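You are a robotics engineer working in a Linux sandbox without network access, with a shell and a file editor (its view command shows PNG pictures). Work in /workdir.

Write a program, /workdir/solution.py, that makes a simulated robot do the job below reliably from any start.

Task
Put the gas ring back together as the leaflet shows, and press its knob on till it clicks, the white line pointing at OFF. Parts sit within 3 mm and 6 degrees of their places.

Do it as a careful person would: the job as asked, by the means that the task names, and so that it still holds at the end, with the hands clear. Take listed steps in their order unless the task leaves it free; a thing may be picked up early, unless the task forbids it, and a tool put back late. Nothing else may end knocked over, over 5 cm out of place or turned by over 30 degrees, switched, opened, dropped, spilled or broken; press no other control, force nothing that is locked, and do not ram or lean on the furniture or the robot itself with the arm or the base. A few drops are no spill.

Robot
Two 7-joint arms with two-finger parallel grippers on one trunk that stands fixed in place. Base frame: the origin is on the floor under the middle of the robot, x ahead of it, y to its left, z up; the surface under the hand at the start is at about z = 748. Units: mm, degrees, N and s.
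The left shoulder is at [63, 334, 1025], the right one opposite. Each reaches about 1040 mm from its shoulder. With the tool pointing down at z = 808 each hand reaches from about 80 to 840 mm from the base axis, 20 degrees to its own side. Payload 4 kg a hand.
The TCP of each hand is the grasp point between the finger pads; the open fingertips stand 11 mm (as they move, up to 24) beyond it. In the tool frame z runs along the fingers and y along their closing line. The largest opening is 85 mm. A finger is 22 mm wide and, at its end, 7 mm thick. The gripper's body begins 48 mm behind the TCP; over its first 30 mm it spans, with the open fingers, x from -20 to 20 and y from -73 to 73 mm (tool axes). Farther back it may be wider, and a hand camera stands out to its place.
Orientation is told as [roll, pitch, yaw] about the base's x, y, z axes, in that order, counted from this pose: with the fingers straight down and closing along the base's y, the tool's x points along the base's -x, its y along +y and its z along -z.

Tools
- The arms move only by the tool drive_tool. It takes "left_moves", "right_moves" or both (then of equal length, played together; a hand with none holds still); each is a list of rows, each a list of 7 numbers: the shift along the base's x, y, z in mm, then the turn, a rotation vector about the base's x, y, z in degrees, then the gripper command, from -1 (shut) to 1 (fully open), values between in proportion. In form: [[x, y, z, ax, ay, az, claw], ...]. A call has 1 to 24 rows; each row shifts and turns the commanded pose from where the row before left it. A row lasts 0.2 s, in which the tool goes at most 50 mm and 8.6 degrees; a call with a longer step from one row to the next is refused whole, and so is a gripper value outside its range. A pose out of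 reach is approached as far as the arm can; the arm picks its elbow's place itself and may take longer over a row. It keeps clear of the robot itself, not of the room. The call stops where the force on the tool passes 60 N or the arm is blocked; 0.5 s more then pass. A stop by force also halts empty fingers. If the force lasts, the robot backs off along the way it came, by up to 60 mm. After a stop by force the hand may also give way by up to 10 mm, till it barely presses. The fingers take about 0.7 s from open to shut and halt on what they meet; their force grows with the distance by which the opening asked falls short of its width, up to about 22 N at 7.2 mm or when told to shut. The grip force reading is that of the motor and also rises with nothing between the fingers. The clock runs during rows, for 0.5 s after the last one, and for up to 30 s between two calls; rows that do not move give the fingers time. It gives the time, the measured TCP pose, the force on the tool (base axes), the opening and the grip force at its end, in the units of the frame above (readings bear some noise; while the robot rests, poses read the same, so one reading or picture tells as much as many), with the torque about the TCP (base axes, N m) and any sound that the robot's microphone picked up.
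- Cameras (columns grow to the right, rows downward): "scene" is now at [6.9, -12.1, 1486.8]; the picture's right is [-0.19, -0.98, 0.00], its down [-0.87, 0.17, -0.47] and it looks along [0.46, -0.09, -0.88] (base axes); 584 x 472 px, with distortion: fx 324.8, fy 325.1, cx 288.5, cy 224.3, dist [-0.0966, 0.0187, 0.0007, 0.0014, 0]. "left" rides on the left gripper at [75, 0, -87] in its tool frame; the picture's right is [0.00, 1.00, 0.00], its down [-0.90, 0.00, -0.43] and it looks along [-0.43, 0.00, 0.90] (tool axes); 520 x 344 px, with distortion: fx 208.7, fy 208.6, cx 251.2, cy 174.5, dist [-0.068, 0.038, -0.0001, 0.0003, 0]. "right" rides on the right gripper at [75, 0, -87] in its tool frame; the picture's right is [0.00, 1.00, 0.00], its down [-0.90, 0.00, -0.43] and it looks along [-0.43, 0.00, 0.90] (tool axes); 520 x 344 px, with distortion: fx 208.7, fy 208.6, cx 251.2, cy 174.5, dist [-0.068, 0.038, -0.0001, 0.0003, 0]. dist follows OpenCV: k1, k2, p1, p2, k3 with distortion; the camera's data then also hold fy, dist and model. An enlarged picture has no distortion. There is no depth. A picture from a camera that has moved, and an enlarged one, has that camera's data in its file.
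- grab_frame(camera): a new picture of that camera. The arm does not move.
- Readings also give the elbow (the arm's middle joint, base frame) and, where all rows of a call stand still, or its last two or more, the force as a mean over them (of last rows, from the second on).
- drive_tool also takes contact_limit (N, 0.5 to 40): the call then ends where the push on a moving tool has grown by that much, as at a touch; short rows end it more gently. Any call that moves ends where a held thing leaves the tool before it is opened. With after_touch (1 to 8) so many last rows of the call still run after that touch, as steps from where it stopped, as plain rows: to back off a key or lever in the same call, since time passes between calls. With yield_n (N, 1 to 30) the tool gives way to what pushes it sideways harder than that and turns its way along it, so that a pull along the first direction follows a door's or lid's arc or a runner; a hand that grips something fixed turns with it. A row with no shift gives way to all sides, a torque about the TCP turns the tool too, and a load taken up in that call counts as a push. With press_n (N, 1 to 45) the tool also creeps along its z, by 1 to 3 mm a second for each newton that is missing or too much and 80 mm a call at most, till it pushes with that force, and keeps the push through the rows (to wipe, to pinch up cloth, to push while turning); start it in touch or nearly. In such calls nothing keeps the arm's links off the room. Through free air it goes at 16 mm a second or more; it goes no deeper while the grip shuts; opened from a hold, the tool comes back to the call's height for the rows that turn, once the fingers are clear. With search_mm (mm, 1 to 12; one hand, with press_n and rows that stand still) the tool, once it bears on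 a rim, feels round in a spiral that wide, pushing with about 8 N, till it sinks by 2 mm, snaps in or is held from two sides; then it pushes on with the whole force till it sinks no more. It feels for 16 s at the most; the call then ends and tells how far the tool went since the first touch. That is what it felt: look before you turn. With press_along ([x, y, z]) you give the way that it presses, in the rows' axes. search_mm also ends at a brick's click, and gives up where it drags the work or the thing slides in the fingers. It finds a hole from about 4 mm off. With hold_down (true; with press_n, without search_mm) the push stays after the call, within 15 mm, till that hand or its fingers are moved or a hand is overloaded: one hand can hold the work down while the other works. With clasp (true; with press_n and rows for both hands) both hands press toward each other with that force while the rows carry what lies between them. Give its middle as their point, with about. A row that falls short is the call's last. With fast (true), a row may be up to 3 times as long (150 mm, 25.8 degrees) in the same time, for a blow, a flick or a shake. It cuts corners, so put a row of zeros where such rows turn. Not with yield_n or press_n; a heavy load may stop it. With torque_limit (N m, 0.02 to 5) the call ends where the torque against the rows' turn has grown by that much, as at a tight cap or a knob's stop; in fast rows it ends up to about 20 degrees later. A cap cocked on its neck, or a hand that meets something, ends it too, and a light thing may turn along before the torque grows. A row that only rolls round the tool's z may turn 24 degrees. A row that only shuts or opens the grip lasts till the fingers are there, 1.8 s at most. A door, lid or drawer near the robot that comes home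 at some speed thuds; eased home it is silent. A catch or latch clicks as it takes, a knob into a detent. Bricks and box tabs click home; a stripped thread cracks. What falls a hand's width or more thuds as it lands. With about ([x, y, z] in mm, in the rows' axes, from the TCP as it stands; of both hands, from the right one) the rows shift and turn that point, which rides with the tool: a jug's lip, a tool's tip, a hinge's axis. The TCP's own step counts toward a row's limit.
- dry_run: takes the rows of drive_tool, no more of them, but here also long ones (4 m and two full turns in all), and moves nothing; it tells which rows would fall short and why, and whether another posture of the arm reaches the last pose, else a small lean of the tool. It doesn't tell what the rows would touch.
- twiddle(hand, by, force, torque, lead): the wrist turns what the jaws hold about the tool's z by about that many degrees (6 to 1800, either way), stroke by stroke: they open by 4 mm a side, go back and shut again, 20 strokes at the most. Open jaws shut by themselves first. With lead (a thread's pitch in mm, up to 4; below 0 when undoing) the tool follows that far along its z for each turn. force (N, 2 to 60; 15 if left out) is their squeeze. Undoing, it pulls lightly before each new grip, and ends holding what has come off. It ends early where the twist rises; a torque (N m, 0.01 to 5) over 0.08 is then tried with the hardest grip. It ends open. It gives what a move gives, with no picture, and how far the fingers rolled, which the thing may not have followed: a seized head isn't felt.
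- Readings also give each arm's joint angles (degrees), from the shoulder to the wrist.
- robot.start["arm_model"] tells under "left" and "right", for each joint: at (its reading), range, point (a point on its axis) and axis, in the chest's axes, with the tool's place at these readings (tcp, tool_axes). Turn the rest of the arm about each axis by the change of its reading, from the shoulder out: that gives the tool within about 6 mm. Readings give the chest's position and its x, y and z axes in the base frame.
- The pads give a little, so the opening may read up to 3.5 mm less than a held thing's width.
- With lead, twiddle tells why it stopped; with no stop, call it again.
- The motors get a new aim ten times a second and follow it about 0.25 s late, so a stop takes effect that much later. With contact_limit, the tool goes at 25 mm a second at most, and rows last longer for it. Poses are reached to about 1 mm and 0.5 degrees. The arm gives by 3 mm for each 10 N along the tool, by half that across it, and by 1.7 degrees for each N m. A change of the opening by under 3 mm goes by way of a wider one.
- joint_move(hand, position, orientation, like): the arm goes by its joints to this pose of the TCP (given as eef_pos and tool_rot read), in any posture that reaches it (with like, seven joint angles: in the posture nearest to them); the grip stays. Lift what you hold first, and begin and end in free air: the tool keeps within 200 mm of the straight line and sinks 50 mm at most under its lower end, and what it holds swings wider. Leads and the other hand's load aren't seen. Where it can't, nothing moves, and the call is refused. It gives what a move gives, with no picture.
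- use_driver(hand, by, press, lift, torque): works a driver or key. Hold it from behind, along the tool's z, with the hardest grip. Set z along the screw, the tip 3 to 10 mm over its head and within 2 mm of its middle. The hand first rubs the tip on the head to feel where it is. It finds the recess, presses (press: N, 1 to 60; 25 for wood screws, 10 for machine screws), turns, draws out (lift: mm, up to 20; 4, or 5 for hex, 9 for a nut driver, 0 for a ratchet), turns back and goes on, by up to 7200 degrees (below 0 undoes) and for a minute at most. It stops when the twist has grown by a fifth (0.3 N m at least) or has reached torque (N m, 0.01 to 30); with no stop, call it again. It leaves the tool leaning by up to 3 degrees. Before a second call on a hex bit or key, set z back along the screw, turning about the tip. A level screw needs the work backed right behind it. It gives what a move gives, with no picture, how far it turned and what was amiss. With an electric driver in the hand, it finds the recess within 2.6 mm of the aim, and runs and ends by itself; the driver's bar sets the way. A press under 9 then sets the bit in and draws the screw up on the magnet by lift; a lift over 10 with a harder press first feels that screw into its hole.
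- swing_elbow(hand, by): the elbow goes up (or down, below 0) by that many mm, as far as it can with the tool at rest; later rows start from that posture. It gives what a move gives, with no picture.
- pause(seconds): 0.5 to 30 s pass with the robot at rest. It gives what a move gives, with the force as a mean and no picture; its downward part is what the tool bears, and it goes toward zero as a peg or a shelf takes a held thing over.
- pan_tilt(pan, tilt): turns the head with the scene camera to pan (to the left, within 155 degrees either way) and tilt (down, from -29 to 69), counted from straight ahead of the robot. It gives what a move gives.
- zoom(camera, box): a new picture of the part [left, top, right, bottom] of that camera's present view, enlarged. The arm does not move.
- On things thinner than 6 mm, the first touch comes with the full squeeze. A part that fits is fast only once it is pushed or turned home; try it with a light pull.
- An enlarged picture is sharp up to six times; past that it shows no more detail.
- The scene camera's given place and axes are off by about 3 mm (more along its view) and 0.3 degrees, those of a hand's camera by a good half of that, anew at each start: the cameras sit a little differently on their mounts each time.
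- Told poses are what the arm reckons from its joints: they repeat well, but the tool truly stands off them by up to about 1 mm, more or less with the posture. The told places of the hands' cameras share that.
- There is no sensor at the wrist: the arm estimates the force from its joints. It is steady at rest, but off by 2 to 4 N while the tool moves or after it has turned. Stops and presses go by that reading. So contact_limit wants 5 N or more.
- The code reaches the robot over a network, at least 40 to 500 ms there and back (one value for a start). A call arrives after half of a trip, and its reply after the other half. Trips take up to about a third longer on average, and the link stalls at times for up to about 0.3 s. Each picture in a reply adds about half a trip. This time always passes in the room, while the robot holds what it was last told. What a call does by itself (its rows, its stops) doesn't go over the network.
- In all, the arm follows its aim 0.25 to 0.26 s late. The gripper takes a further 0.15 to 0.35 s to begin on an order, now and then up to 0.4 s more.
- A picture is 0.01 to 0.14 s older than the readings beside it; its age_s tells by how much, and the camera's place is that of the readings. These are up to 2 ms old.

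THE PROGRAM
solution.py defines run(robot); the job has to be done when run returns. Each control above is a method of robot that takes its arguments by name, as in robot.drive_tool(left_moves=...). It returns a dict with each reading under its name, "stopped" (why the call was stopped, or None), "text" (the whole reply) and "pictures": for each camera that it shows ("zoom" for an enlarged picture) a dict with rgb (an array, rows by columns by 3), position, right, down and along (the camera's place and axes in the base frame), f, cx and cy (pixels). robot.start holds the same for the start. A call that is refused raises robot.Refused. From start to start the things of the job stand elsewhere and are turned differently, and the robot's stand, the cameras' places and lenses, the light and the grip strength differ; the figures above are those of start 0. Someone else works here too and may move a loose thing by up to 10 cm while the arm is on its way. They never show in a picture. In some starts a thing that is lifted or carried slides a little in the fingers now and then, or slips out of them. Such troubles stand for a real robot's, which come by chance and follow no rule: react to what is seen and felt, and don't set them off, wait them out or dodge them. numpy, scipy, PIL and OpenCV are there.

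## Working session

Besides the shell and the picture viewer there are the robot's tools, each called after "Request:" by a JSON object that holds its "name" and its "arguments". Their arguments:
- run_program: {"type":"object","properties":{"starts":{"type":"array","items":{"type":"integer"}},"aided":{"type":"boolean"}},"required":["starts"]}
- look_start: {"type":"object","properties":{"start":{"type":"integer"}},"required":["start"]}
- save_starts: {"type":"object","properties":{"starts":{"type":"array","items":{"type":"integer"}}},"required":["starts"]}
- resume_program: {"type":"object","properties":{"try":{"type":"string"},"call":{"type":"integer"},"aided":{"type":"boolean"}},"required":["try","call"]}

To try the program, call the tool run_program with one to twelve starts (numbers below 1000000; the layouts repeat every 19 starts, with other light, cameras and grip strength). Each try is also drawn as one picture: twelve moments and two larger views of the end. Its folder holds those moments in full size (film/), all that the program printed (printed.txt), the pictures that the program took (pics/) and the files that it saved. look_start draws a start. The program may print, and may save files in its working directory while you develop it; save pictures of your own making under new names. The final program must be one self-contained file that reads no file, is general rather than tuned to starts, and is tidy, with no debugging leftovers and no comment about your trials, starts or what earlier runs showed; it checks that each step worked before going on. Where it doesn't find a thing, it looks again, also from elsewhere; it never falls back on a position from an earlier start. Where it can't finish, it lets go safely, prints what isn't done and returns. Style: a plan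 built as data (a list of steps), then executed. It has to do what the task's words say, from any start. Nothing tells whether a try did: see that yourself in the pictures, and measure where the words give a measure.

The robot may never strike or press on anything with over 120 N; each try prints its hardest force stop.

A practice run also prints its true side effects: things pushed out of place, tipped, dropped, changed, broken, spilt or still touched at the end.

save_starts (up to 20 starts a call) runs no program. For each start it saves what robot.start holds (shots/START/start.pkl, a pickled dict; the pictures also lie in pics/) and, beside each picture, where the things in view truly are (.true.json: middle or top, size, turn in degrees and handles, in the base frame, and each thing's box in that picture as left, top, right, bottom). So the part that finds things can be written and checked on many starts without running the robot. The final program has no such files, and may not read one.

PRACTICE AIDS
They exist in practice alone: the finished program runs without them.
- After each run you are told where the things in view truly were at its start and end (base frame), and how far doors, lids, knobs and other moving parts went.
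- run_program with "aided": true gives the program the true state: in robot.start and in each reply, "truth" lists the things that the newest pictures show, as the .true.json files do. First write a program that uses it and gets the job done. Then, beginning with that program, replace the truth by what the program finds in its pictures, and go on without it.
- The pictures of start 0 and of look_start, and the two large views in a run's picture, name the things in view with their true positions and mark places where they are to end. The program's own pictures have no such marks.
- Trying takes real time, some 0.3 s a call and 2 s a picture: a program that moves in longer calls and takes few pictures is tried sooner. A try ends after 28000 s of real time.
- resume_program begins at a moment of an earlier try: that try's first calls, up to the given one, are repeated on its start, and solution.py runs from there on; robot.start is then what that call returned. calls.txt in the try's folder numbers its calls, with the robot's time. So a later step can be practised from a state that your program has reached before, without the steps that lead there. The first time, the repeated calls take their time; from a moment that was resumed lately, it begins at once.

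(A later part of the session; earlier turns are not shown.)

```bash
cd /workdir && cat src/c_plan.py src/d_hand.py
```

```text
# -------------------------------------------------------------------------- parts and plan

DOWN = turn(Y * 180)
STEEP_TILTS = (8, 15, 22, 29, 36)
GREY, DARK, BRASS = (-0.5, -1.0), (-1.0, -0.3), (0.0, 1.0)


@dataclass(frozen=True, eq=False)
class Grip:
    tool: np.ndarray     # the tool's pose in the part's frame
    width: float         # the opening that holds the part
    opening: float       # the opening to come and to leave with
    cost: float
    flat: bool           # whether the pads lie on flat faces, which turns the part square to them
    gap: float           # how far over its seat the part is when the fingers can go no lower


def grips(width, opening, tip, angles, offsets=((0, 0),), leans=(0, 10, 20), cost=0.0, flat=False,
          gap=0.0):
    """Grips with the fingertips that high, turned round the part and leaning in its plane."""
    result = []
    for angle, offset, lean in product(angles, offsets, sorted({*leans, *np.negative(leans)})):
        overhead = max(lean - 10, 0) / 6         # from right above, the camera cannot tell tilt
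        for rise in sorted({share * 11 * np.sin(np.radians(abs(lean))) for share in (0.3, 1.0)}):
            tool = (turn(Z * angle) @ shift(*offset, tip + rise) @ turn(Y * lean) @ DOWN
                    @ shift(z=-fingertip(width)))
            result.append(Grip(tool, width, opening,
                               cost + abs(lean) / 15 + overhead + (rise / 2.5) ** 2, flat, gap))
    return result


@dataclass(frozen=True, eq=False)
class Part:
    name: str
    shape: Shape
    radius: float
    height: float
    period: float        # the turn after which it looks the same; 0 if it is round
    tilts: tuple         # how far it may lie tilted
    probe: tuple         # its tint, and (radius on it, radius off it, height) to compare at
    grips: list

    def surround(self, pose, margin):
        """Points that enclose the part at this pose."""
        ring = compass(12) * (norm(self.shape.edges[:, :2], axis=1).max() + margin)
        return apply(pose, np.vstack([ring - Z * margin / 2, ring + Z * (self.height + margin / 2)]))

    def aligned(self, pose, model):
        """Of the poses that look like this one, the one that is turned most like the model."""
        angle = heading(inv(pose) @ model)
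        return pose @ turn(Z * (angle - wrapped(angle, self.period) if self.period else angle))

    def spots(self, views, places):
        """The places, out of these, at which the views show something like this part."""
        scores = np.zeros(len(places))
        for view in views:
            shown = view.shows(places, 0)
            if shown.any():
                middle = places[shown].mean(0)
                edges = np.max([agreement(self.shape, shift(*middle) @ turn(Z * angle),
                                          places[shown] - middle, view, 3.0)
                                for angle in range(0, self.period % 360 or 1, 15)], axis=0)
                score = contrast(view, places[shown], self.probe) + 4 * edges
                scores[shown] = np.maximum(scores[shown], score)
        return peaks(places, scores, 25)

    def locate(self, view, guess, cover, reach, depth=4.0, propped=False):
        """Its pose within reach of the guessed place, however it is turned and tilted.

        A propped part leans on something, and so lies steeper and higher than the guess."""
        grain, middle = max(1.0, self.radius / 40), shift(z=self.height / 2)
        slack, bias = (10, 10, depth, 10, 10, 10), 0.0 if propped else 0.0015
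        turns = np.arange(0, self.period or 1, np.clip(220 * grain / self.radius, 5, 15))
        tilts = [way * tilt for tilt in (STEEP_TILTS if propped else (0, *self.tilts))
                 for way in compass(tilt // 2 + 3 if tilt else 1)]
        place = (guess @ middle)[:3, 3]
        rise = propped * 0.8 * self.radius * (view.eye - place) / (view.eye - place)[2]
        poses = [shift(*place + rise * np.sin(np.radians(norm(tilt)))) @ turn(tilt)
                 @ turn(Z * angle) @ inv(middle) for tilt, angle in product(tilts, turns)]
        offsets = lattice(centred(reach, 1.4 * grain), centred(reach, 1.4 * grain), [0])
        poses = scan(self.shape, [guess] + poses, offsets, view, 1.2 * grain, cover, keep=10)
        found = best_fit(self.shape, [guess] + poses, view, cover, 1.3 * grain, slack, Z, bias)
        found = self.retilted(view, found, cover, slack, Z, bias)
        found = self.respun(view, found, cover, slack, 180, guess, 0.0)
        return replace(found, pose=self.aligned(found.pose, guess))

    def follow(self, view, guess, cover, tool):
        """Its pose when it may have slid and swivelled between the fingers of this tool."""
        grain, slack, up = max(0.8, self.radius / 60), (5,) * 6, guess[:3, 2]
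        pivot = tool @ shift(z=15)
        poses = [pivot @ turn(Y * swivel) @ turn(Z * roll) @ inv(pivot) @ guess
                 for swivel, roll in product(centred(36, 3), centred(6 * (self.radius > 40), 3))]
        offsets = lattice(centred(10, grain), [0], centred(10, grain)) @ tool[:3, :3].T
        poses = scan(self.shape, poses, offsets, view, grain, cover, keep=4)
        found = best_fit(self.shape, [guess] + poses, view, cover, 1.2 * grain, slack, up, 0.003)
        found = self.retilted(view, found, cover, slack, up, 0.003)
        found = self.respun(view, found, cover, slack, 24, guess, 0.006)
        return replace(found, pose=self.aligned(found.pose, guess))

    def retilted(self, view, found, cover, slack, up, bias):
        """A disc looks alike at two tilts: try the other one, and the expected one, too."""
        top, axis = shift(z=0.7 * self.height), found.pose[:3, 2]
        sight = view.eye - found.pose[:3, 3]
        mirrored = 2 * (axis @ sight) / (sight @ sight) * sight - axis
        poses = [nudged(found.pose @ top, spin=turn_between(axis, other)) @ inv(top)
                 for other in (axis, up, mirrored) if angle_between(other, up) < 50]
        return best_fit(self.shape, poses, view, cover, 0.9, slack, up, bias)

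    def respun(self, view, found, cover, slack, reach, guess, bias):
        """The sighting with the turn about the part's own axis that shows the most of it.

        The bias counts against each of the first degrees of turn away from the guess."""
        def merit(sighting):
            away = min(abs(heading(inv(guess) @ sighting.pose)), 8)
            return (sighting.match - 0.2) * sighting.extent ** 0.5 * (1 - bias * away)

        if self.period < 360 or not found.seen:
            return found
        poses = [found.pose @ turn(Z * angle) for angle in centred(reach, 3)]
        offsets = lattice(centred(2.1, 0.7), centred(2.1, 0.7), [0])
        fits = [fit(self.shape, pose, view, cover, 0.8, slack)
                for pose in scan(self.shape, poses, offsets, view, 0.7, cover)]
        return max([found] + fits, key=merit)


ALL_ROUND, QUARTERS, FAR_LEANS = range(0, 360, 15), range(0, 360, 90), (0, 10, 20, 30, 40)
ALONG_AN_ARM = ((0, 68.4), (0, -68.4))
CASE, BODY, BOARD, LEAFLET = case_shape(), body_shape(), board_shape(), leaflet_shape()
DISH = Part("drip dish", dish_shape(), 78, 13.4, 0, (6, 12), (GREY, [(60, 95, 4), (60, 28, 2)]),
            grips(4.3, 20, 5.5, ALL_ROUND, ((0, 76.5), (0, -76.5)), (0, 8, 16)))
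HEAD = Part("burner head", head_shape(), 28, 22, 360, (12, 24), (GREY, [(22, 48, 14)]),
            grips(56.0, 71, 3.0, range(135, 226, 15), leans=FAR_LEANS)
            + grips(56.0, 71, 3.0, range(-45, 46, 15), leans=FAR_LEANS, cost=4)
            + grips(34.4, 48, 16.8, ALL_ROUND, leans=(0,), cost=8))
CROWN = Part("flame crown", crown_shape(), 29, 17, 0, (12, 24), (BRASS, [(24, 42, 12)]),
             grips(58.1, 71, 2.0, ALL_ROUND, leans=FAR_LEANS))
CAP = Part("burner cap", cap_shape(), 28.5, 11, 0, (10, 20), (DARK, [(10, 40, 8), (22, 40, 8)]),
           grips(56.9, 70, 1.6, ALL_ROUND, leans=(0, 10, 20, 30)))
SUPPORT = Part("pan support", support_shape(), 103, 62, 90, (4,),
               (DARK, [(98, 116, 22), (98, 80, 22)]),
               grips(68.9, 85, 42.0, QUARTERS, ALONG_AN_ARM, (0, 10), gap=3.6)
               + grips(68.9, 85, 39.0, QUARTERS, ALONG_AN_ARM, (0, 10), cost=1, gap=6.6)
               + grips(68.9, 85, 45.6, QUARTERS, ALONG_AN_ARM, (0,), cost=8))
TRIVET = Part("trivet", trivet_shape(), 48, 12, 90, (8, 16), (GREY, [(45, 60, 9), (45, 30, 9)]),
              grips(6.0, 19, 2.5, QUARTERS, ((19, 0), (-19, 0))))
KNOB = Part("knob", knob_shape(), 17, 28, 360, (12, 24, 36), (DARK, [(11, 30, 12)]),
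            grips(10.8, 26, 15.0, [180], leans=(0, 10, 20, 30), flat=True)
            + grips(10.8, 26, 15.0, [0], leans=(0, 10, 20, 30), cost=4, flat=True)
            + grips(32.5, 46, 4.0, ALL_ROUND, leans=FAR_LEANS, cost=8))
SEARCH_ORDER = (DISH, SUPPORT, CROWN, HEAD, TRIVET, CAP, KNOB)


@dataclass(frozen=True, eq=False)
class Step:
    part: Part
    seat: np.ndarray     # the part's place in the body's frame
    entry: float         # how far over the seat it meets what guides it
    on: Part = None      # the part that centres it, if not the body
    press: tuple = ()    # the forces with which to press it on, in turn, till it clicks


PLAN = [
    Step(DISH, shift(), entry=8),
    Step(HEAD, shift(z=8.2) @ turn(Z * -90), entry=27),
    Step(CROWN, shift(z=23.7), entry=6, on=HEAD),
    Step(CAP, shift(z=35.7), entry=6, on=CROWN),
    Step(SUPPORT, turn(Z * 45), entry=4),
    Step(TRIVET, shift(z=54.3), entry=8, on=SUPPORT),
    Step(KNOB, shift(*SHAFT, 2), entry=12, press=(20, 30, 40)),
]


# ------------------------------------------------------------------------------------ arms

UPPER_ARM, FOREARM, WRIST_TO_TCP = 420.0, 314.0, 309.5
MOUNT = shift(75, 0, -87) @ turn(Y * -25.5) @ turn(Z * 90)
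REST_HEIGHT, CRUISE_HEIGHT = 1050.0, 945.0


class Setback(Exception):
    """Something went wrong that another attempt may mend."""


def at_height(pose, height):
    return nudged(pose, Z * (height - pose[2, 3]))


def backed(tool, way):
    return tool @ shift(z=-way)


def attitude(tool):
    """The tool's turn about the vertical, and its tilt away from straight down."""
    yaw = heading(tool @ DOWN)
    return yaw, difference(tool, turn(Z * yaw) @ DOWN)[1]


class Hand:
    """One arm with its gripper and camera."""

    def __init__(self, robot, side):
        self.robot, self.side, self.sign = robot, side, 1 if side == "left" else -1
        self.reading, self.lens = robot.start, robot.start["pictures"][side]
        self.shoulder = np.add(robot.start["chest position"], (63, 334 * self.sign, 0))
        self.mount, self.opening, self.resting = MOUNT, FULL_OPENING, False
        self.offset = np.zeros(3)                # from the told TCP to the one the camera implies
        self.offset = difference(camera_pose(self.lens) @ inv(MOUNT), self.pose)[0]
        self.aim = self.pose                     # the commanded pose, from which rows count
        self.heard = ""

    def read(self, name):
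        return self.reading[f"{self.side}_{name}"]

    @property
    def pose(self):
        pose = shift(*(self.read("eef_pos") + self.offset))
        pose[:3, :3] = Rotation.from_euler("xyz", self.read("tool_rot"), degrees=True).as_matrix()
        return pose @ DOWN

    def wrist(self, tool):
        return apply(tool, -WRIST_TO_TCP * Z) - self.shoulder

    def bearing(self, tool):
        x, y, _ = self.wrist(tool)
        return np.degrees(np.arctan2(y, x))

    def twist(self, tool):
        """About how far the last joint is turned from the middle of its range."""
        return wrapped(heading(tool @ DOWN) - self.bearing(tool) - 180)

    def strain(self, tool):
        """How near to its limits the arm comes at this pose, with the elbow up."""
        wrist = self.wrist(tool)
        span = norm(wrist)
        if not 240 < span < 728:
            return np.inf
        way = wrist / span
        up = (Z - way * way[2]) / norm(way[:2])
        along = (UPPER_ARM ** 2 - FOREARM ** 2 + span ** 2) / (2 * span)
        forearm = wrist - along * way - np.sqrt(UPPER_ARM ** 2 - along ** 2) * up
        level_bend = np.degrees(np.arcsin(way @ (forearm / FOREARM - tool[:3, 2]) / 2)) * 2
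        excess = np.array([(330 - span) / 35, (span - 660) / 25, (10 - level_bend) / 10,
                           (angle_between(forearm, tool[:3, 2]) - 95) / 10,
                           (260 - norm((wrist + self.shoulder)[:2])) / 35])
        return (np.maximum(excess, 0) ** 2).sum() + (self.twist(tool) / 125) ** 6 + span / 600

    def path(self, goals, stride, spin):
        """Evenly spaced poses from here through the goals, turning the way the wrist allows."""
        poses = [self.aim]
        joint = -self.sign * self.read("joint angles")[6]
        twist = joint + wrapped(self.twist(poses[0]) - joint)
        for goal in goals:
            start = poses[-1]
            (yaw, tilt), (goal_yaw, goal_tilt) = attitude(start), attitude(goal)
            swing, carried = wrapped(goal_yaw - yaw), self.bearing(goal) - self.bearing(start)
            if abs(swing) + abs(carried) > 25:
                swing = self.twist(goal) - twist + carried
            twist += swing - carried
            count = int(max(norm(goal[:3, 3] - start[:3, 3]) / stride,
                            np.hypot(swing, norm(goal_tilt - tilt)) / spin)) + 1
            for share in np.arange(1, count + 1) / count:
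                poses.append(shift(*(start + share * (goal - start))[:3, 3])
                             @ turn(tilt + share * (goal_tilt - tilt))
                             @ turn(Z * (yaw + share * swing)) @ DOWN)
        return poses

    def rows(self, poses):
        claw = float(min(self.opening / 42.5 - 1, 1))
        return [[*map(float, np.concatenate(difference(after, before))), claw]
                for before, after in zip(poses, poses[1:])]

    def drive(self, poses, **options):
        """Go along the poses; return why the arm stopped, or None."""
        rows, self.resting = self.rows(poses), False
        for first in range(0, len(rows), 24):
            moves = {f"{self.side}_moves": rows[first:first + 24]}
            self.reading = self.robot.drive_tool(**moves, **options)
            self.heard += self.reading.get("heard") or ""
            if self.reading["stopped"]:
                self.aim = self.pose
                if "left the tool" in self.reading["stopped"]:
                    self.reading = self.robot.pause(seconds=1)
                    raise Setback("it slipped out of the fingers")
                return self.reading["stopped"]
            self.aim = poses[min(first + 24, len(rows))]
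        return None

    def reaches(self, goals):
        rows = self.rows(self.path(goals, 1000, 70))
        return "fall short" not in self.robot.dry_run(**{f"{self.side}_moves": rows})["text"]

    def move(self, *goals, stride=40.0):
        """Go through free air and settle at the last goal."""
        for legs, tolerance in ((goals, 3.0), (goals[-1:], 8.0)):
            poses = self.path(legs, stride, 7.5)
            stopped = self.drive(poses + poses[-1:] * (len(poses) > 4))
            step, spin = difference(self.pose, goals[-1])
            miss = max(norm(step), 2 * norm(spin))
            if miss < tolerance and not stopped:
                self.aim = nudged(self.aim, 0.2 * step, 0.2 * spin)
                return
            self.aim = self.pose
            if stopped or miss > 30:
                break
        raise Setback(f"the {self.side} hand did not get there: {stopped or 'out of reach'}")

    def feel(self, goal, stride, force):
        """Go slowly toward the goal; return the way that is left if a touch stopped it."""
        start = self.aim
        way = difference(goal, start)[0]
        stopped = self.drive(self.path([goal], stride, 2), contact_limit=force)
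        if not stopped:
            return 0.0
        left = np.clip(difference(goal, self.pose)[0] @ way / (way @ way + 1e-9), 0, 1)
        if "on the row's line" in stopped:
            self.aim[:3, 3] = goal[:3, 3] - left * way
        return left * norm(way)

    def ease(self):
        """Stop pressing down, without lifting."""
        sunk = self.pose[2, 3] - self.aim[2, 3]
        if sunk > 1:
            self.drive([self.aim, nudged(self.aim, Z * (sunk - 0.5))])

    def open_to(self, opening):
        self.opening = opening
        self.drive([self.aim] * 2)

    def withdraw(self, opening):
        """Open the fingers and draw them back from what they were round."""
        self.ease()
        self.open_to(opening)
        self.move(backed(self.aim, 12), stride=4)
        self.move(backed(self.aim, 35), stride=12)

    def holds(self, grip):
        return self.opening == 0 and abs(self.read("grip_width") - grip.width) < 2.8

    def rest(self):
        """Go out to the hand's own side, clear of the work and of the head camera's view."""
        if not self.resting:
            goal = shift(380, 580 * self.sign, REST_HEIGHT) @ turn(Z * (180 + 38 * self.sign)) @ DOWN
            self.move(at_height(self.pose, max(self.pose[2, 3], CRUISE_HEIGHT + 40)), goal)
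            self.resting = True

    def look(self, points):
        """An enlarged picture of these points."""
        picture = enlarge(self.robot, self.side, self.lens, self.pose @ self.mount, points)
        tool = camera_pose(picture) @ inv(MOUNT)
        self.offset = self.offset + 0.5 * difference(tool, self.pose)[0]
        fingers = Shape((gripper_shape(round(self.read("grip_width"))), tool))
        view = View(picture["rgb"], tool @ self.mount, picture["f"], (picture["cx"], picture["cy"]),
                    fingers)
        return view, tool

    def calibrate(self):
        """Learn from the open finger pads where the camera really sits."""
        pads = pad_shape()
        view, tool = self.look(apply(self.pose, pads.edges[:, :3] * (1.3, 1.15, 1.3)))
        view.screen = Shape()
        found = fit(pads, tool, view, None, 2.0, (3, 3, 3, 0.1, 0.1, 0.1))
        if found.match > 0.55:
            self.mount = inv(found.pose) @ view.camera
        return found.match > 0.55
```

```bash
cd /workdir && cat src/e_job.py
```

```text
# ------------------------------------------------------------------------------------- job

BODY_TOP = TABLE_Z + BOARD_HEIGHT + BODY_HEIGHT
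ARM_ERROR = 1.4
SURE, LIKELY, FAINT = 0.5, 0.38, 0.3             # how well edges must match
FAR, NEAR = 60.0, 30.0                           # how far from a grip the hand stops to look
ATTEMPTS = 8


@dataclass(frozen=True, eq=False)
class Move:
    """A way to carry out a step."""
    hand: Hand
    grip: Grip
    turn: float          # which of the part's like-looking turns it gets on the seat


@dataclass
class Load:
    """A part in the fingers."""
    part: Part
    move: Move
    held: np.ndarray     # its pose in the tool frame
    source: np.ndarray   # the tool's pose when it was gripped


def crowding(obstacles, tool, grip):
    """How near the gripper comes to the obstacles at this pose and on the way to it."""
    opened = gripper_points(grip.opening)
    points = np.vstack([gripper_points(grip.width), opened, opened[::3] - 25 * Z])
    gaps = obstacles.distance(apply(tool, points))
    near = np.maximum(1 - gaps / 10, 0) ** 2
    return np.inf if gaps.min() < 0.7 else 0.15 * near.sum() + 3 * near.max()


class Job:
    def __init__(self, robot):
        self.robot = robot
        self.hands = [Hand(robot, "left"), Hand(robot, "right")]
        self.body = self.board = self.leaflet = None
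        self.loose = {}                          # part: pose in the base frame
        self.placed = {}                         # part: pose in the body's frame
        self.hints = {}                          # part: where it was last seen or let go
        self.scene_error = np.zeros(3)           # from the head camera's places to the hands'
        self.prepared = False
        self.load = None

    # ------------------------------------------------------------------------- the world

    def assembly(self, but=None):
        parts = [(part.shape, pose) for part, pose in self.placed.items() if part is not but]
        return Shape((BODY, np.eye(4)), *parts)

    def case(self):
        """The assembly with only those edges that tell how the body is turned."""
        shape = self.assembly()
        shape.edges = CASE.edges
        return shape

    def obstacles(self, but=None):
        things = [(part.shape, pose) for part, pose in self.loose.items() if part is not but]
        if self.leaflet is not None:
            things.append((LEAFLET, self.leaflet))
        return Shape((self.assembly(but), self.body), *things)

    def over_ground(self, points, margin):
        """How far the lowest point is over the table or the board, taken that much wider."""
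        heights = points[:, 2] - TABLE_Z
        if self.board is not None:
            inside = abs(apply(inv(self.board), points)[:, :2]) < BOARD_HALF + margin
            heights = heights - BOARD_HEIGHT * inside.all(1)
        return heights.min()

    def grounded(self, part, pose, way):
        """The pose moved a little along that way, so that the part rests on the ground."""
        lying_flat = angle_between(pose[:3, 2], Z) < 3
        for depth in centred(14, 0.5):
            lowered = nudged(pose, way * depth / -way[2])
            points = lowered[None, :3, 3] if lying_flat else apply(lowered, part.shape.edges[:, :3])
            if self.over_ground(points, 4 if lying_flat else -4) < 0.5:
                return lowered
        return pose

    def seat(self, step, angle=0.0):
        """The part's place in the base frame, centred on the part that carries it."""
        centre = self.placed[step.on][:2, 3] if step.on else (0, 0)
        return self.body @ shift(*centre) @ step.seat @ turn(Z * angle)

    # ------------------------------------------------------------------ the head camera

    def scene(self, points):
        camera = nudged(camera_pose(self.lens), self.scene_error)
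        picture = enlarge(self.robot, "scene", self.lens, camera, points)
        return View(picture["rgb"], nudged(camera_pose(picture), self.scene_error), picture["f"],
                    (picture["cx"], picture["cy"]))

    def clear_view(self, pan=0, tilt=58):
        """Take the arms out of the head camera's way, and turn it."""
        for hand in self.hands:
            hand.rest()
        self.robot.pan_tilt(pan=pan, tilt=tilt)
        self.lens = self.robot.grab_frame(camera="scene")["pictures"]["scene"]

    def survey(self, wanted):
        """Find the body and all that is not yet on it, from several sides if need be."""
        self.hints.update(self.loose)
        self.loose = {}
        for pan, tilt in ((0, 58), (-25, 52), (25, 52), (0, 68)):
            self.clear_view(pan, tilt)
            if self.find_furniture():
                self.find_parts(wanted, wide=pan != 0)
                if wanted in self.loose:
                    return
        raise Setback("the gas ring is not in sight" if self.body is None else "it is not in sight")

    def find_furniture(self):
        """Find the body, the board under it and the leaflet behind it."""
        view = self.scene(np.vstack([lattice((150, 800), (-650, 650), [TABLE_Z]),
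                                     lattice([1000], (-400, 400), [1020])]))

        def search(shape, middle, turns, reach, grain, cover=None):
            offsets = lattice(*[centred(way, 1.3 * grain) for way in reach], [0])
            poses = scan(shape, [middle @ turn(Z * angle) for angle in turns], offsets, view, grain,
                         cover, keep=6)
            found = best_fit(shape, poses, view, cover, grain, (10, 10, 0.1, 0.1, 0.1, 5))
            return found.pose if found.match > FAINT and found.seen > 0.3 else None

        body = search(self.case(), shift(520, 0, BODY_TOP), range(0, 360, 4), (240, 330), 5)
        if body is None:
            return False
        self.body, cover = at_height(body, BODY_TOP), Shape((self.assembly(), body))
        x, y, _ = apply(body, (-35, 0, 0))
        board = search(BOARD, shift(x, y, TABLE_Z + BOARD_HEIGHT), centred(20, 1), (150, 150), 5, cover)
        self.board = self.board if board is None else at_height(board, TABLE_Z + BOARD_HEIGHT)
        leaflet = search(LEAFLET, shift(x + 240, y, TABLE_Z), centred(30, 2), (160, 240), 7, cover)
        self.leaflet = self.leaflet if leaflet is None else leaflet
        return True

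    def find_parts(self, wanted, wide):
        """Look closely at what resembles a missing part, till each is found."""
        x, y, _ = apply(self.body, (-35, 0, 0))
        depth, length = (330, 750) if wide else (260, 560)
        tiles = [self.scene(lattice((x - depth, x + depth), (y + side - 260, y + side + 260), [TABLE_Z]))
                 for side in np.linspace(260 - length, length - 260, 4 if wide else 3)]
        ground = lattice(x + centred(depth, 4), y + centred(length, 4), [TABLE_Z + 9])
        ground = ground[BODY.distance(apply(inv(self.body), ground + 30 * Z)) > 0]
        on_top = apply(self.body, lattice(centred(144, 4) - 35, centred(124, 4), (2, 30, 58)))

        def guesses(part, cover):
            if part in self.hints:
                yield self.hints[part]
            for places in (ground, on_top):
                spots = part.spots(tiles, places)
                hidden = cover.hides(spots + Z * 12, tiles[0].eye, 5 * (part.radius < 40))
                yield from (shift(*spot) for spot in spots[~hidden][:5])

        def sightings(part, cover):
            for guess in guesses(part, cover):
                yield part.locate(self.scene(part.surround(guess, 32)), guess, cover, 15)
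            for guess in guesses(part, cover) if part is wanted else ():
                reach = 15 + part.radius / 3
                view = self.scene(part.surround(guess, 17 + reach))
                yield part.locate(view, guess, cover, reach, depth=12, propped=True)

        for part in SEARCH_ORDER:
            if part in self.placed or part in self.loose:
                continue
            best = Sighting(None, LIKELY, 0, 0)
            for found in sightings(part, self.obstacles()):
                if found.match > best.match and found.seen > 0.3:
                    best = found
                if best.match > SURE:
                    break
            if best.pose is not None:
                self.loose[part] = self.grounded(part, best.pose, best.pose[:3, 3] - tiles[0].eye)

    def inspect(self):
        """Look at the whole ring again; return the parts that have left their seats."""
        view = self.scene(apply(self.body, lattice((-190, 120), (-130, 130), (0, 70))))
        self.body = fit(self.assembly(), self.body, view, None, 2.5, (5, 5, 5, 0.1, 0.1, 2)).pose
        astray = []
        for step in PLAN[:len(self.placed)]:
            part, pose = step.part, self.body @ self.placed[step.part]
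            view = self.scene(part.surround(pose, 15))
            found = fit(part.shape, pose, view, self.obstacles(part), 1.0, (2, 2, 0.1, 0.5, 0.5, 3))
            aside, _, tilt, twist = self.misfit(step, found.pose)
            if found.seen > 0.3 and (found.match < 0.3 or aside > 3 or max(tilt, twist) > 6):
                astray.append(part)
        return astray

    # ----------------------------------------------------------------- the hand cameras

    def measure_body(self, hand, around, cover=None, reach=0.0):
        """Measure the body with what is on it, in a picture of the place around that point."""
        assembly = self.assembly()
        points = apply(self.body, np.vstack([compass(12) * 112, compass(8) * 45 + around]))
        view, _ = hand.look(points)
        if exposed(assembly, self.body, view, cover)[3] < 0.03:
            return
        offsets = lattice(centred(reach, 2), centred(reach, 2), [0])
        poses = [self.body] + scan(assembly, [self.body], offsets, view, 2.0, cover, keep=int(reach > 0))
        found = best_fit(assembly, poses, view, cover, 1.4, (8, 8, 3, 0.3, 0.3, 3))
        case = fit(self.case(), found.pose, view, cover, 0, (0.01,) * 6)
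        if found.match < FAINT or (case.match < FAINT and case.extent > 40):
            raise Setback("the gas ring is not where it was")
        sight, error = apply(found.pose, around) - view.eye, found.pose[2, 3] - BODY_TOP
        excess = error - np.clip(error, -ARM_ERROR, ARM_ERROR)       # pictures tell depth least well
        self.body = nudged(found.pose, -excess * sight / sight[2])

    def measure_loose(self, hand, part, guess):
        view, _ = hand.look(part.surround(guess, 22))
        found = part.locate(view, guess, self.obstacles(part), 14, depth=8)
        if found.match < LIKELY or found.seen < 0.25:
            raise Setback("it is not where it was")
        return found.pose

    def measure_near(self, hand, part, guess):
        """The part's pose in or just before the fingers, and the tool's pose at that moment."""
        view, tool = hand.look(part.surround(guess, 10))
        found = part.follow(view, guess, self.obstacles(part), tool)
        if found.match < LIKELY:
            raise Setback("it is not between the fingers as it should be")
        return found.pose, tool

    def prepare(self):
        """Calibrate the hand cameras, and the head camera against one of them."""
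        for hand in self.hands:
            if hand.mount is MOUNT:
                hand.calibrate()
        over = shift(*apply(self.body, (-40, 0, 0))[:2], CRUISE_HEIGHT)
        hand = min(self.hands, key=lambda h: norm(over[:3, 3] - h.shoulder + (0, 100 * -h.sign, 0)))
        hand.move(*self.route(hand, over @ turn(Z * (180 + hand.bearing(over @ DOWN))) @ DOWN))
        before = self.body
        self.measure_body(hand, (*SHAFT, 0), reach=16)
        error = difference(self.body, before)[0] * (1, 1, 0)
        if norm(error) < 16:
            self.scene_error = self.scene_error + error
            self.loose = {part: nudged(pose, error) for part, pose in self.loose.items()}
            self.board, self.leaflet = (pose if pose is None else nudged(pose, error)
                                        for pose in (self.board, self.leaflet))
        self.prepared = True

    # ------------------------------------------------------------------------- planning

    def route(self, hand, goal, load=None):
        """Goals for going up, across and down, clear of everything."""
        points, start = gripper_points(FULL_OPENING)[::2], hand.aim
        lowest = max(goal[2, 3], start[2, 3] + 30 if load else CRUISE_HEIGHT)
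        if load:
            points = np.vstack([points, apply(load.held, load.part.shape.edges[::3, :3])])
        obstacles = self.obstacles()
        for rise, back in sorted(product(range(0, 181, 15), (0, 60, 120)), key=sum):
            first = at_height(start, max(lowest + rise, start[2, 3]))
            across = [first, at_height(goal, lowest + rise)]
            if back:
                across[1:1] = [nudged(pose, -X * back) for pose in across]
            poses = [pose for pose in hand.path(across, 25, 12) if pose[2, 3] > lowest + rise - 0.1]
            if all(obstacles.distance(apply(pose, points)).min() > 14 for pose in poses):
                return across + [goal]
        raise Setback("there is no clear way for the arm")

    def hover(self, step, height):
        """The tool's pose with the held part that high over its seat."""
        return nudged(self.seat(step, self.load.move.turn), Z * height) @ inv(self.load.held)

    def moves(self, step, failed):
        """The ways to do the step, with the easiest and roomiest first."""
        part = step.part
        pose = self.grounded(part, self.loose[part], -Z)
        aside, up, _, _ = self.misfit(step, pose)
        if aside < 8:
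            pose = nudged(pose, Z * max(-up, 0))         # it cannot lie deeper than its seat
        obstacles = self.obstacles(part)
        turns = np.arange(0, 360, part.period or 15)

        def effort(hand, grip):
            tool = pose @ grip.tool
            way, spin = difference(backed(tool, FAR), hand.aim)
            repeats = sum((move.hand is hand and norm(difference(tool, before)[1]) < 25)
                          + (move.grip.gap == grip.gap) for move, before in failed)
            return (grip.cost + max(hand.strain(tool), hand.strain(backed(tool, FAR)))
                    + min((norm(way) + norm(spin)) / 40, 1) + 1.5 * repeats)

        picks = [(effort(hand, grip), hand, grip) for hand, grip in product(self.hands, part.grips)]
        found, bound = [], np.inf
        for cost, hand, grip in sorted(picks, key=lambda pick: pick[0]):
            if cost >= bound or len(found) > 300:
                break
            tool = pose @ grip.tool
            points = apply(tool, np.vstack([gripper_points(grip.width), gripper_points(grip.opening)]))
            if self.over_ground(points, 1) < 0.5:
                continue
            cost += sum(1.5 for margin in (3, 5, 8) if self.over_ground(points, margin) < 0.5)
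            cost += crowding(obstacles, tool, grip)
            ends = {angle: self.seat(step, angle) @ shift(z=grip.gap) @ grip.tool for angle in turns}
            strains = sorted((hand.strain(backed(ends[angle], 45)), angle) for angle in turns)
            for strain, angle in strains[:8]:
                if cost + strain < bound:
                    total = cost + strain + crowding(obstacles, ends[angle], grip)
                    found += [(total, Move(hand, grip, angle))] * bool(total < np.inf)
                    bound = min(bound, total + 6)
        return [move for _, move in sorted(found, key=lambda entry: entry[0])]

    def choose(self, step, failed):
        """The best move that the arm can really make."""
        tried = []
        for move in self.moves(step, failed):
            tool = self.loose[step.part] @ move.grip.tool
            if any(hand is move.hand and norm(difference(tool, other)[1]) < 14 for hand, other in tried):
                continue
            tried.append((move.hand, tool))
            for hand in self.hands:
                if hand is not move.hand:
                    hand.rest()
            end = self.seat(step, move.turn) @ move.grip.tool
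            top = end[2, 3] + 50
            goals = self.route(move.hand, backed(tool, FAR)) + [tool, at_height(tool, top), at_height(end, top), end]
            if move.hand.reaches(goals):
                return move
            if len(tried) > 25:
                break
        raise Setback("neither hand can grip it and bring it to its place")

    # --------------------------------------------------------------------------- acting

    def approach(self, step, failed):
        """Bring the open fingers just over the part, following it if it is not where it was."""
        part, way = step.part, FAR
        for _ in range(6):
            if way == FAR:
                move = self.choose(step, failed)
            hand, expected = move.hand, self.loose[part]
            hand.opening, goal = move.grip.opening, backed(expected @ move.grip.tool, way)
            offset, spin = difference(goal, hand.pose)
            if norm(offset) < 45 and norm(spin) < 30:
                hand.move(goal, stride=15)
            else:
                hand.move(*self.route(hand, goal))
            self.loose[part] = self.measure_loose(hand, part, expected)
            offset, spin = difference(self.loose[part], expected)
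            steady = norm(offset) < 9 and norm(spin) < 7
            if steady and way == NEAR:
                break
            way = NEAR if steady else FAR
        return move

    def pick(self, step, move):
        part, hand, grip = step.part, move.hand, move.grip
        goal = self.loose[part] @ grip.tool
        if norm(difference(backed(goal, NEAR), hand.pose)[0]) > 2:
            hand.move(backed(goal, NEAR - 2), stride=10)
        try:
            if hand.feel(goal, 4, 10) > 2.5:
                hand.feel(goal, 2, 10)
            self.loose[part], tool = self.measure_near(hand, part, self.loose[part])
            goal = self.loose[part] @ grip.tool
            offset, spin = difference(goal, tool)
            if norm(offset) > 6 or norm(spin) > 8:
                raise Setback("the fingers did not get round it")
            if norm(offset) > 1:
                hand.feel(nudged(hand.aim, difference(goal, hand.aim)[0]), 2, 10)
            held = inv(hand.pose) @ self.loose[part]
            hand.open_to(0)
            if not hand.holds(grip):
                raise Setback("the fingers missed it")
        except Setback:
            hand.withdraw(grip.opening)
            raise
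        self.load = Load(part, move, held, hand.aim)
        self.hints[part] = self.loose.pop(part)

    def gauge(self, step):
        """Measure the held part and the body; return how far the part is from its seat."""
        load, hand = self.load, self.load.move.hand
        if not hand.holds(load.move.grip):
            raise Setback("it slipped out of the fingers")
        pose, tool = self.measure_near(hand, step.part, hand.pose @ load.held)
        if load.move.grip.flat:
            pose = pose @ turn(Z * heading(inv(pose) @ tool @ inv(load.move.grip.tool)))
        load.held = inv(tool) @ pose
        self.measure_body(hand, step.seat[:3, 3], Shape((step.part.shape, pose)))
        return self.misfit(step, pose)

    def misfit(self, step, pose):
        """The part's way from its seat: sideways, upward, in tilt and in turn."""
        seat = self.seat(step)
        local = inv(seat) @ step.part.aligned(pose, seat)
        return norm(local[:2, 3]), local[2, 3], angle_between(local[:3, 2], Z), abs(heading(local))

    def line_up(self, step):
        """Bring the held part right over its seat."""
        hand, grip = self.load.move.hand, self.load.move.grip
        for height in (7, 5, 3.5, 2.5):
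            if angle_between(inv(self.load.held)[:3, 2], grip.tool[:3, 2]) > 16:
                raise Setback("it has swivelled in the fingers")
            hand.move(self.hover(step, max(step.entry, grip.gap) + height), stride=10)
            aside, _, tilt, twist = self.gauge(step)
            if aside < 0.6 and tilt < 1.2 and twist < 0.5 * 98 / (step.part.radius + 40):
                return

    def lower(self, step, height):
        """Lower the held part toward that height over its seat, till a touch really stops it."""
        hand, before = self.load.move.hand, np.inf
        for _ in range(3):
            left = hand.feel(self.hover(step, height), 1.5, 8)
            if left < 3 or left > before - 2 or self.gauge(step)[2] > 4:
                break
            before = left
        return left < 3

    def press_home(self, step):
        """Press the held part on, harder each time; return whether it clicked."""
        hand = self.load.move.hand
        hand.heard = ""
        entered = self.lower(step, 5)
        for force in step.press:
            if entered and not re.search("snap|click", hand.heard):
                hand.feel(self.hover(step, -0.55 * force), 1.2, force)
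        hand.ease()
        return bool(re.search("snap|click", hand.heard))

    def place(self, step):
        """Carry the held part over, set it on its seat and let go."""
        hand, gap = self.load.move.hand, self.load.move.grip.gap
        hand.move(nudged(hand.aim, 20 * Z), stride=7)
        high = self.hover(step, max(step.entry + 18, 48 - step.seat[2, 3]))
        hand.move(*self.route(hand, high, self.load), stride=25)
        self.gauge(step)
        for _ in range(4):
            self.line_up(step)
            if step.press and self.press_home(step):
                return self.let_go()
            if not step.press:
                self.lower(step, gap - 0.8)
            aside, up, tilt, _ = self.gauge(step)
            if not step.press and aside < 2 and up < max(2.5, gap + 1.2) and tilt < 3.5:
                return self.let_go()
            hand.move(at_height(hand.aim, hand.pose[2, 3] + step.entry + 8 - up), stride=5)
            self.gauge(step)
        raise Setback("it does not go onto its seat")

    def let_go(self):
        load, self.load = self.load, None
        self.loose[load.part] = load.move.hand.pose @ load.held
        load.move.hand.withdraw(load.move.grip.opening)

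    def check(self, step, hand):
        """Look whether the part sits in its place, and count it to the assembly if so."""
        part = step.part
        pose = self.loose[part] = self.measure_near(hand, part, self.loose[part])[0]
        self.measure_body(hand, step.seat[:3, 3], Shape((part.shape, pose)))
        aside, up, tilt, twist = self.misfit(step, pose)
        if aside > 2.5 or not -4.5 < up < 2.5 or tilt > 4.5 or twist > 4.5:
            return False
        local = inv(self.body) @ self.loose.pop(part)
        self.placed[part] = shift(*local[:2, 3], step.seat[2, 3]) @ turn(Z * heading(local))
        return True

    def put_back(self):
        """Set a part that is still held down where it came from."""
        if self.load and self.load.move.hand.holds(self.load.move.grip):
            hand = self.load.move.hand
            hand.move(*self.route(hand, nudged(self.load.source, 30 * Z), self.load), stride=25)
            hand.feel(self.load.source, 2, 8)
            self.let_go()
        self.load = None

    def attempt(self, step, failed):
        """Try a step once; failed collects the grips that have been tried for it."""
        if not self.prepared:
            self.prepare()
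        move = self.approach(step, failed)
        failed.append((move, self.loose[step.part] @ move.grip.tool))
        on_seat = self.misfit(step, self.loose[step.part])[0] < 5
        if on_seat and not step.press and self.check(step, move.hand):
            return
        self.pick(step, move)
        self.place(step)
        if not self.check(step, move.hand):
            raise Setback("it does not sit right")

    def carry_out(self, step):
        """Do a step, looking afresh after each setback; return whether it is done."""
        failed = []
        for count in range(ATTEMPTS):
            try:
                if count or step.part not in self.loose:
                    self.put_back()
                    self.survey(step.part)
                self.attempt(step, failed)
                return True
            except (Setback, self.robot.Refused) as setback:
                print(f"{step.part.name}: {setback}")
        return False

    def finish(self):
        """Let go, take the hands away and return the parts that sit in their places."""
        astray = []
        try:
            self.put_back()
            self.clear_view()
            astray = self.inspect() if self.placed else []
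        except (Setback, self.robot.Refused) as setback:
            print(setback)
        return [part for part in self.placed if part not in astray]


def run(robot):
    job = Job(robot)
    for step in PLAN:
        if not job.carry_out(step):
            break
    done = job.finish()
    missing = [step.part.name for step in PLAN if step.part not in done]
    print("Not done: " + ", ".join(missing) if missing else "The gas ring is put together.")
```

```bash
cd /workdir && ./build.sh final && cat lg.sh ctx.sh dev/ed.py src/z_debug.py dev/inject.py && ls runs | tail -20 && ls dev
```

```text
1541 solution.py
#!/bin/bash
# lg.sh RUN [from-pattern] : compact log
grep -v -E 'see v[0-9]+_thing match .* seen (1.00|0.9[01]) .*tilt 0.0' runs/$1/log.txt | sed -E 's/ +/ /g; s/\[ /[/g; s/ \]/]/g; s/q \[[^]]*\] //' | cut -c1-${W:-210}
#!/bin/bash
# ctx.sh RUN pattern before after
W=${W:-190} ./lg.sh $1 | grep -v 'thing match' | grep -B${3:-6} -A${4:-0} -E "$2" | sed -E 's/ elb [0-9]+//; s/\{.contact_limit.: ([0-9]+)\}/cl\1/'
def sub(p,old,new,count=1):
    s=open(p).read(); assert s.count(old)>=1,(p,old); open(p,'w').write(s.replace(old,new,count))
def between(p,a,b,new):
    s=open(p).read(); i=s.index(a); j=s.index(b,i) if b else len(s); open(p,'w').write(s[:i]+new+s[j:])
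A,B,C,D,E,ZZ=['/workdir/src/'+n for n in('a_shapes.py','b_vision.py','c_plan.py','d_hand.py','e_job.py','z_debug.py')]


# ---- development only
import time as _time, pickle as _pickle, sys as _sys, os as _os
np.set_printoptions(precision=2, suppress=True, linewidth=200)
_LOG = open('log.txt', 'w'); _N = [0]; _REC = []; _T = [0.0]
def _log(*a):
    print(f'[{_T[0]:6.1f}]', *a, file=_LOG); _LOG.flush()
def _draw(view, items, cover=None):
    im = cv2.resize(view.rgb.astype(np.uint8), None, fx=1.5, fy=1.5, interpolation=cv2.INTER_CUBIC)
    for shape, pose in items:
        pts = exposed(shape, pose, view, cover)[0]
        for u, v in (view.project(pts) + .5) * 1.5 - .5:
            cv2.circle(im, (int(round(u * 8)), int(round(v * 8))), 6, (255, 0, 0), -1, cv2.LINE_AA, 3)
    return im
def _att(t): return round(attitude(t)[0]), np.rint(attitude(t)[1][:2])
def _ps(p): return f'{p[:3,3]} yaw {heading(p):.1f} tilt {angle_between(p[:3,2],Z):.1f}'
def _save(tag, view, shape, found, cover, guess=None):
    _N[0] += 1; name = f'v{_N[0]:03d}_{tag}'.replace(' ', '_')
    _os.makedirs('dbg', exist_ok=True)
    cv2.imwrite(f'dbg/{name}.jpg', _draw(view, [(shape, found.pose)], cover)[..., ::-1])
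    _pickle.dump(dict(rgb=view.rgb.astype(np.uint8), camera=view.camera, focal=view.focal, centre=view.centre, screen=view.screen.__dict__,
                      cover=cover and cover.__dict__, shape=shape.__dict__, pose=found.pose, guess=guess, match=found.match, seen=found.seen), open(f'dbg/{name}.pkl', 'wb'))
    _log('  see', name, f'match {found.match:.2f} seen {found.seen:.2f}', _ps(found.pose), *(() if guess is None else ('d', *difference(found.pose, guess))))
def _wrap(cls, name):
    def deco(f):
        orig = getattr(cls, name)
        setattr(cls, name, lambda *a, **k: f(orig, *a, **k))
    return deco
_IN = [0]
@_wrap(Part, 'locate')
def _(o, self, view, guess, cover, *a, **k):
    _IN[0] += 1; r = o(self, view, guess, cover, *a, **k); _IN[0] -= 1; _save('locate ' + self.name, view, self.shape, r, cover, guess); return r
@_wrap(Part, 'follow')
def _(o, self, view, guess, cover, *a, **k):
    _IN[0] += 1; r = o(self, view, guess, cover, *a, **k); _IN[0] -= 1; _save('follow ' + self.name, view, self.shape, r, cover, guess); return r
_best_fit = best_fit
def best_fit(shape, poses, view, cover, *a, **k):
    r = _best_fit(shape, poses, view, cover, *a, **k)
    if not _IN[0]: _save('thing', view, shape, r, cover, poses[0] if len(poses) else None)
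    return r
_fit = fit
def fit(shape, pose, view, cover, *a):
    r = _fit(shape, pose, view, cover, *a)
    if _sys._getframe(1).f_code.co_name == 'inspect': _save('inspect', view, shape, r, cover, pose)
    return r
@_wrap(Hand, 'drive')
def _(o, self, poses, **k):
    r = o(self, poses, **k); _T[0] = self.reading['t']
    extra = {a: b for a, b in self.reading.items() if not a.startswith(('left', 'right', 'chest', 'head ', 'stopped')) and a not in ('t', 'text', 'pictures', 'stopped', 'truth')}
    _log(self.side[0], len(poses) - 1, k or '', 'at', self.pose[:3, 3], 'err', *difference(self.pose, poses[-1]), 'F', self.read('wrist_force'), 'w', self.read('grip_width'),
         'q', np.rint(self.read('joint angles')).astype(int).tolist(), f'tw {self.twist(self.pose):.0f}', f"elb {self.read('elbow')[2]:.0f}", extra or '', (r or '')[:70])
    return r
@_wrap(Hand, 'reaches')
def _(o, self, goals):
    r = o(self, goals)
    if not r: _log('  dry run', self.side, goals[-4][:3, 3], attitude(goals[-4]), self.robot.dry_run(**{f"{self.side}_moves": self.rows(self.path(goals, 1000, 70))})['text'][:400])
    return r
@_wrap(Hand, 'calibrate')
def _(o, self):
    r = o(self); _log('calibrate', self.side, r, *difference(self.mount, MOUNT)); return r
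@_wrap(Job, 'choose')
def _(o, self, step, *a):
    t = _time.process_time(); m = o(self, step, *a); tool = self.loose[step.part] @ m.grip.tool; end = self.seat(step, m.turn) @ m.grip.tool
    _log('MOVE', step.part.name, m.hand.side, f'gripcost {m.grip.cost:.1f} w {m.grip.width}', 'pick', tool[:3, 3], *_att(tool), f'strain {m.hand.strain(tool):.1f} crowd {crowding(self.obstacles(step.part), tool, m.grip):.1f}',
         'place', *_att(end), f'strain {m.hand.strain(end):.1f} crowd {crowding(self.obstacles(step.part), end, m.grip):.1f} cpu {_time.process_time() - t:.1f}')
    return m
@_wrap(Job, 'misfit')
def _(o, self, step, pose, *a):
    r = o(self, step, pose, *a); _log('  misfit', _sys._getframe(2).f_code.co_name, _sys._getframe(3).f_code.co_name, step.part.name, np.array(r)); return r
_si = Setback.__init__
def _init(self, *a): _log('SETBACK', *a); _si(self, *a)
Setback.__init__ = _init

# ---- fault injection: let each part go once in mid-carry
_rng = np.random.default_rng(); _DROPPED = set()
_place = Job.place
def _faulty(self, step):
    if step.part in _DROPPED or _rng.random() > _CHANCE.get(step.part.name, 0.6):
        _DROPPED.add(step.part)
        return _place(self, step)
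    _DROPPED.add(step.part)
    hand = self.load.move.hand
    hand.move(nudged(hand.aim, 20 * Z), stride=7)
    high = self.hover(step, max(step.entry + 18, 48 - step.seat[2, 3]))
    poses = hand.path(self.route(hand, high, self.load), 25, 7.5)
    k = int(_rng.integers(1, max(2, min(len(poses) - 4, 18))))
    rows = hand.rows(poses)[:k + 4]
    for row in rows[k:]: row[6] = float(min((self.load.move.grip.width + 14) / 42.5 - 1, 1))
    hand.reading = self.robot.drive_tool(**{f"{hand.side}_moves": rows})
    hand.opening = self.load.move.grip.width + 14; hand.aim = hand.pose
    _log('INJECT', step.part.name, k, len(poses), (poses[min(k + 2, len(poses) - 1)] @ self.load.held)[:3, 3], hand.reading.get('heard'))
    raise Setback('injected drop')
Job.place = _faulty
_CHANCE = {'knob': 1.0, 'pan support': 0.7}
013_start32
014_start17
015_start17
016_start17
017_start17
017_start23
017_start24
017_start27
017_start28
017_start30
017_start33
017_start34
018_start0
018_start1
018_start2
018_start3
018_start4
018_start5
018_start7
018_start8
ed.py
inject.py
load.py
m1.py
m2.py
m3.py
m4.py
m5.py
m6.py
meas.py
show.py
stats.py
t1.py
t10.py
t11.py
t12.py
t13.py
t14.py
t15.py
t16.py
t17.py
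t18.py
t19.py
t2.py
t20.py
t3.py
t4.py
t5.py
t6.py
t7.py
t8.py
t9.py
x1.py
```

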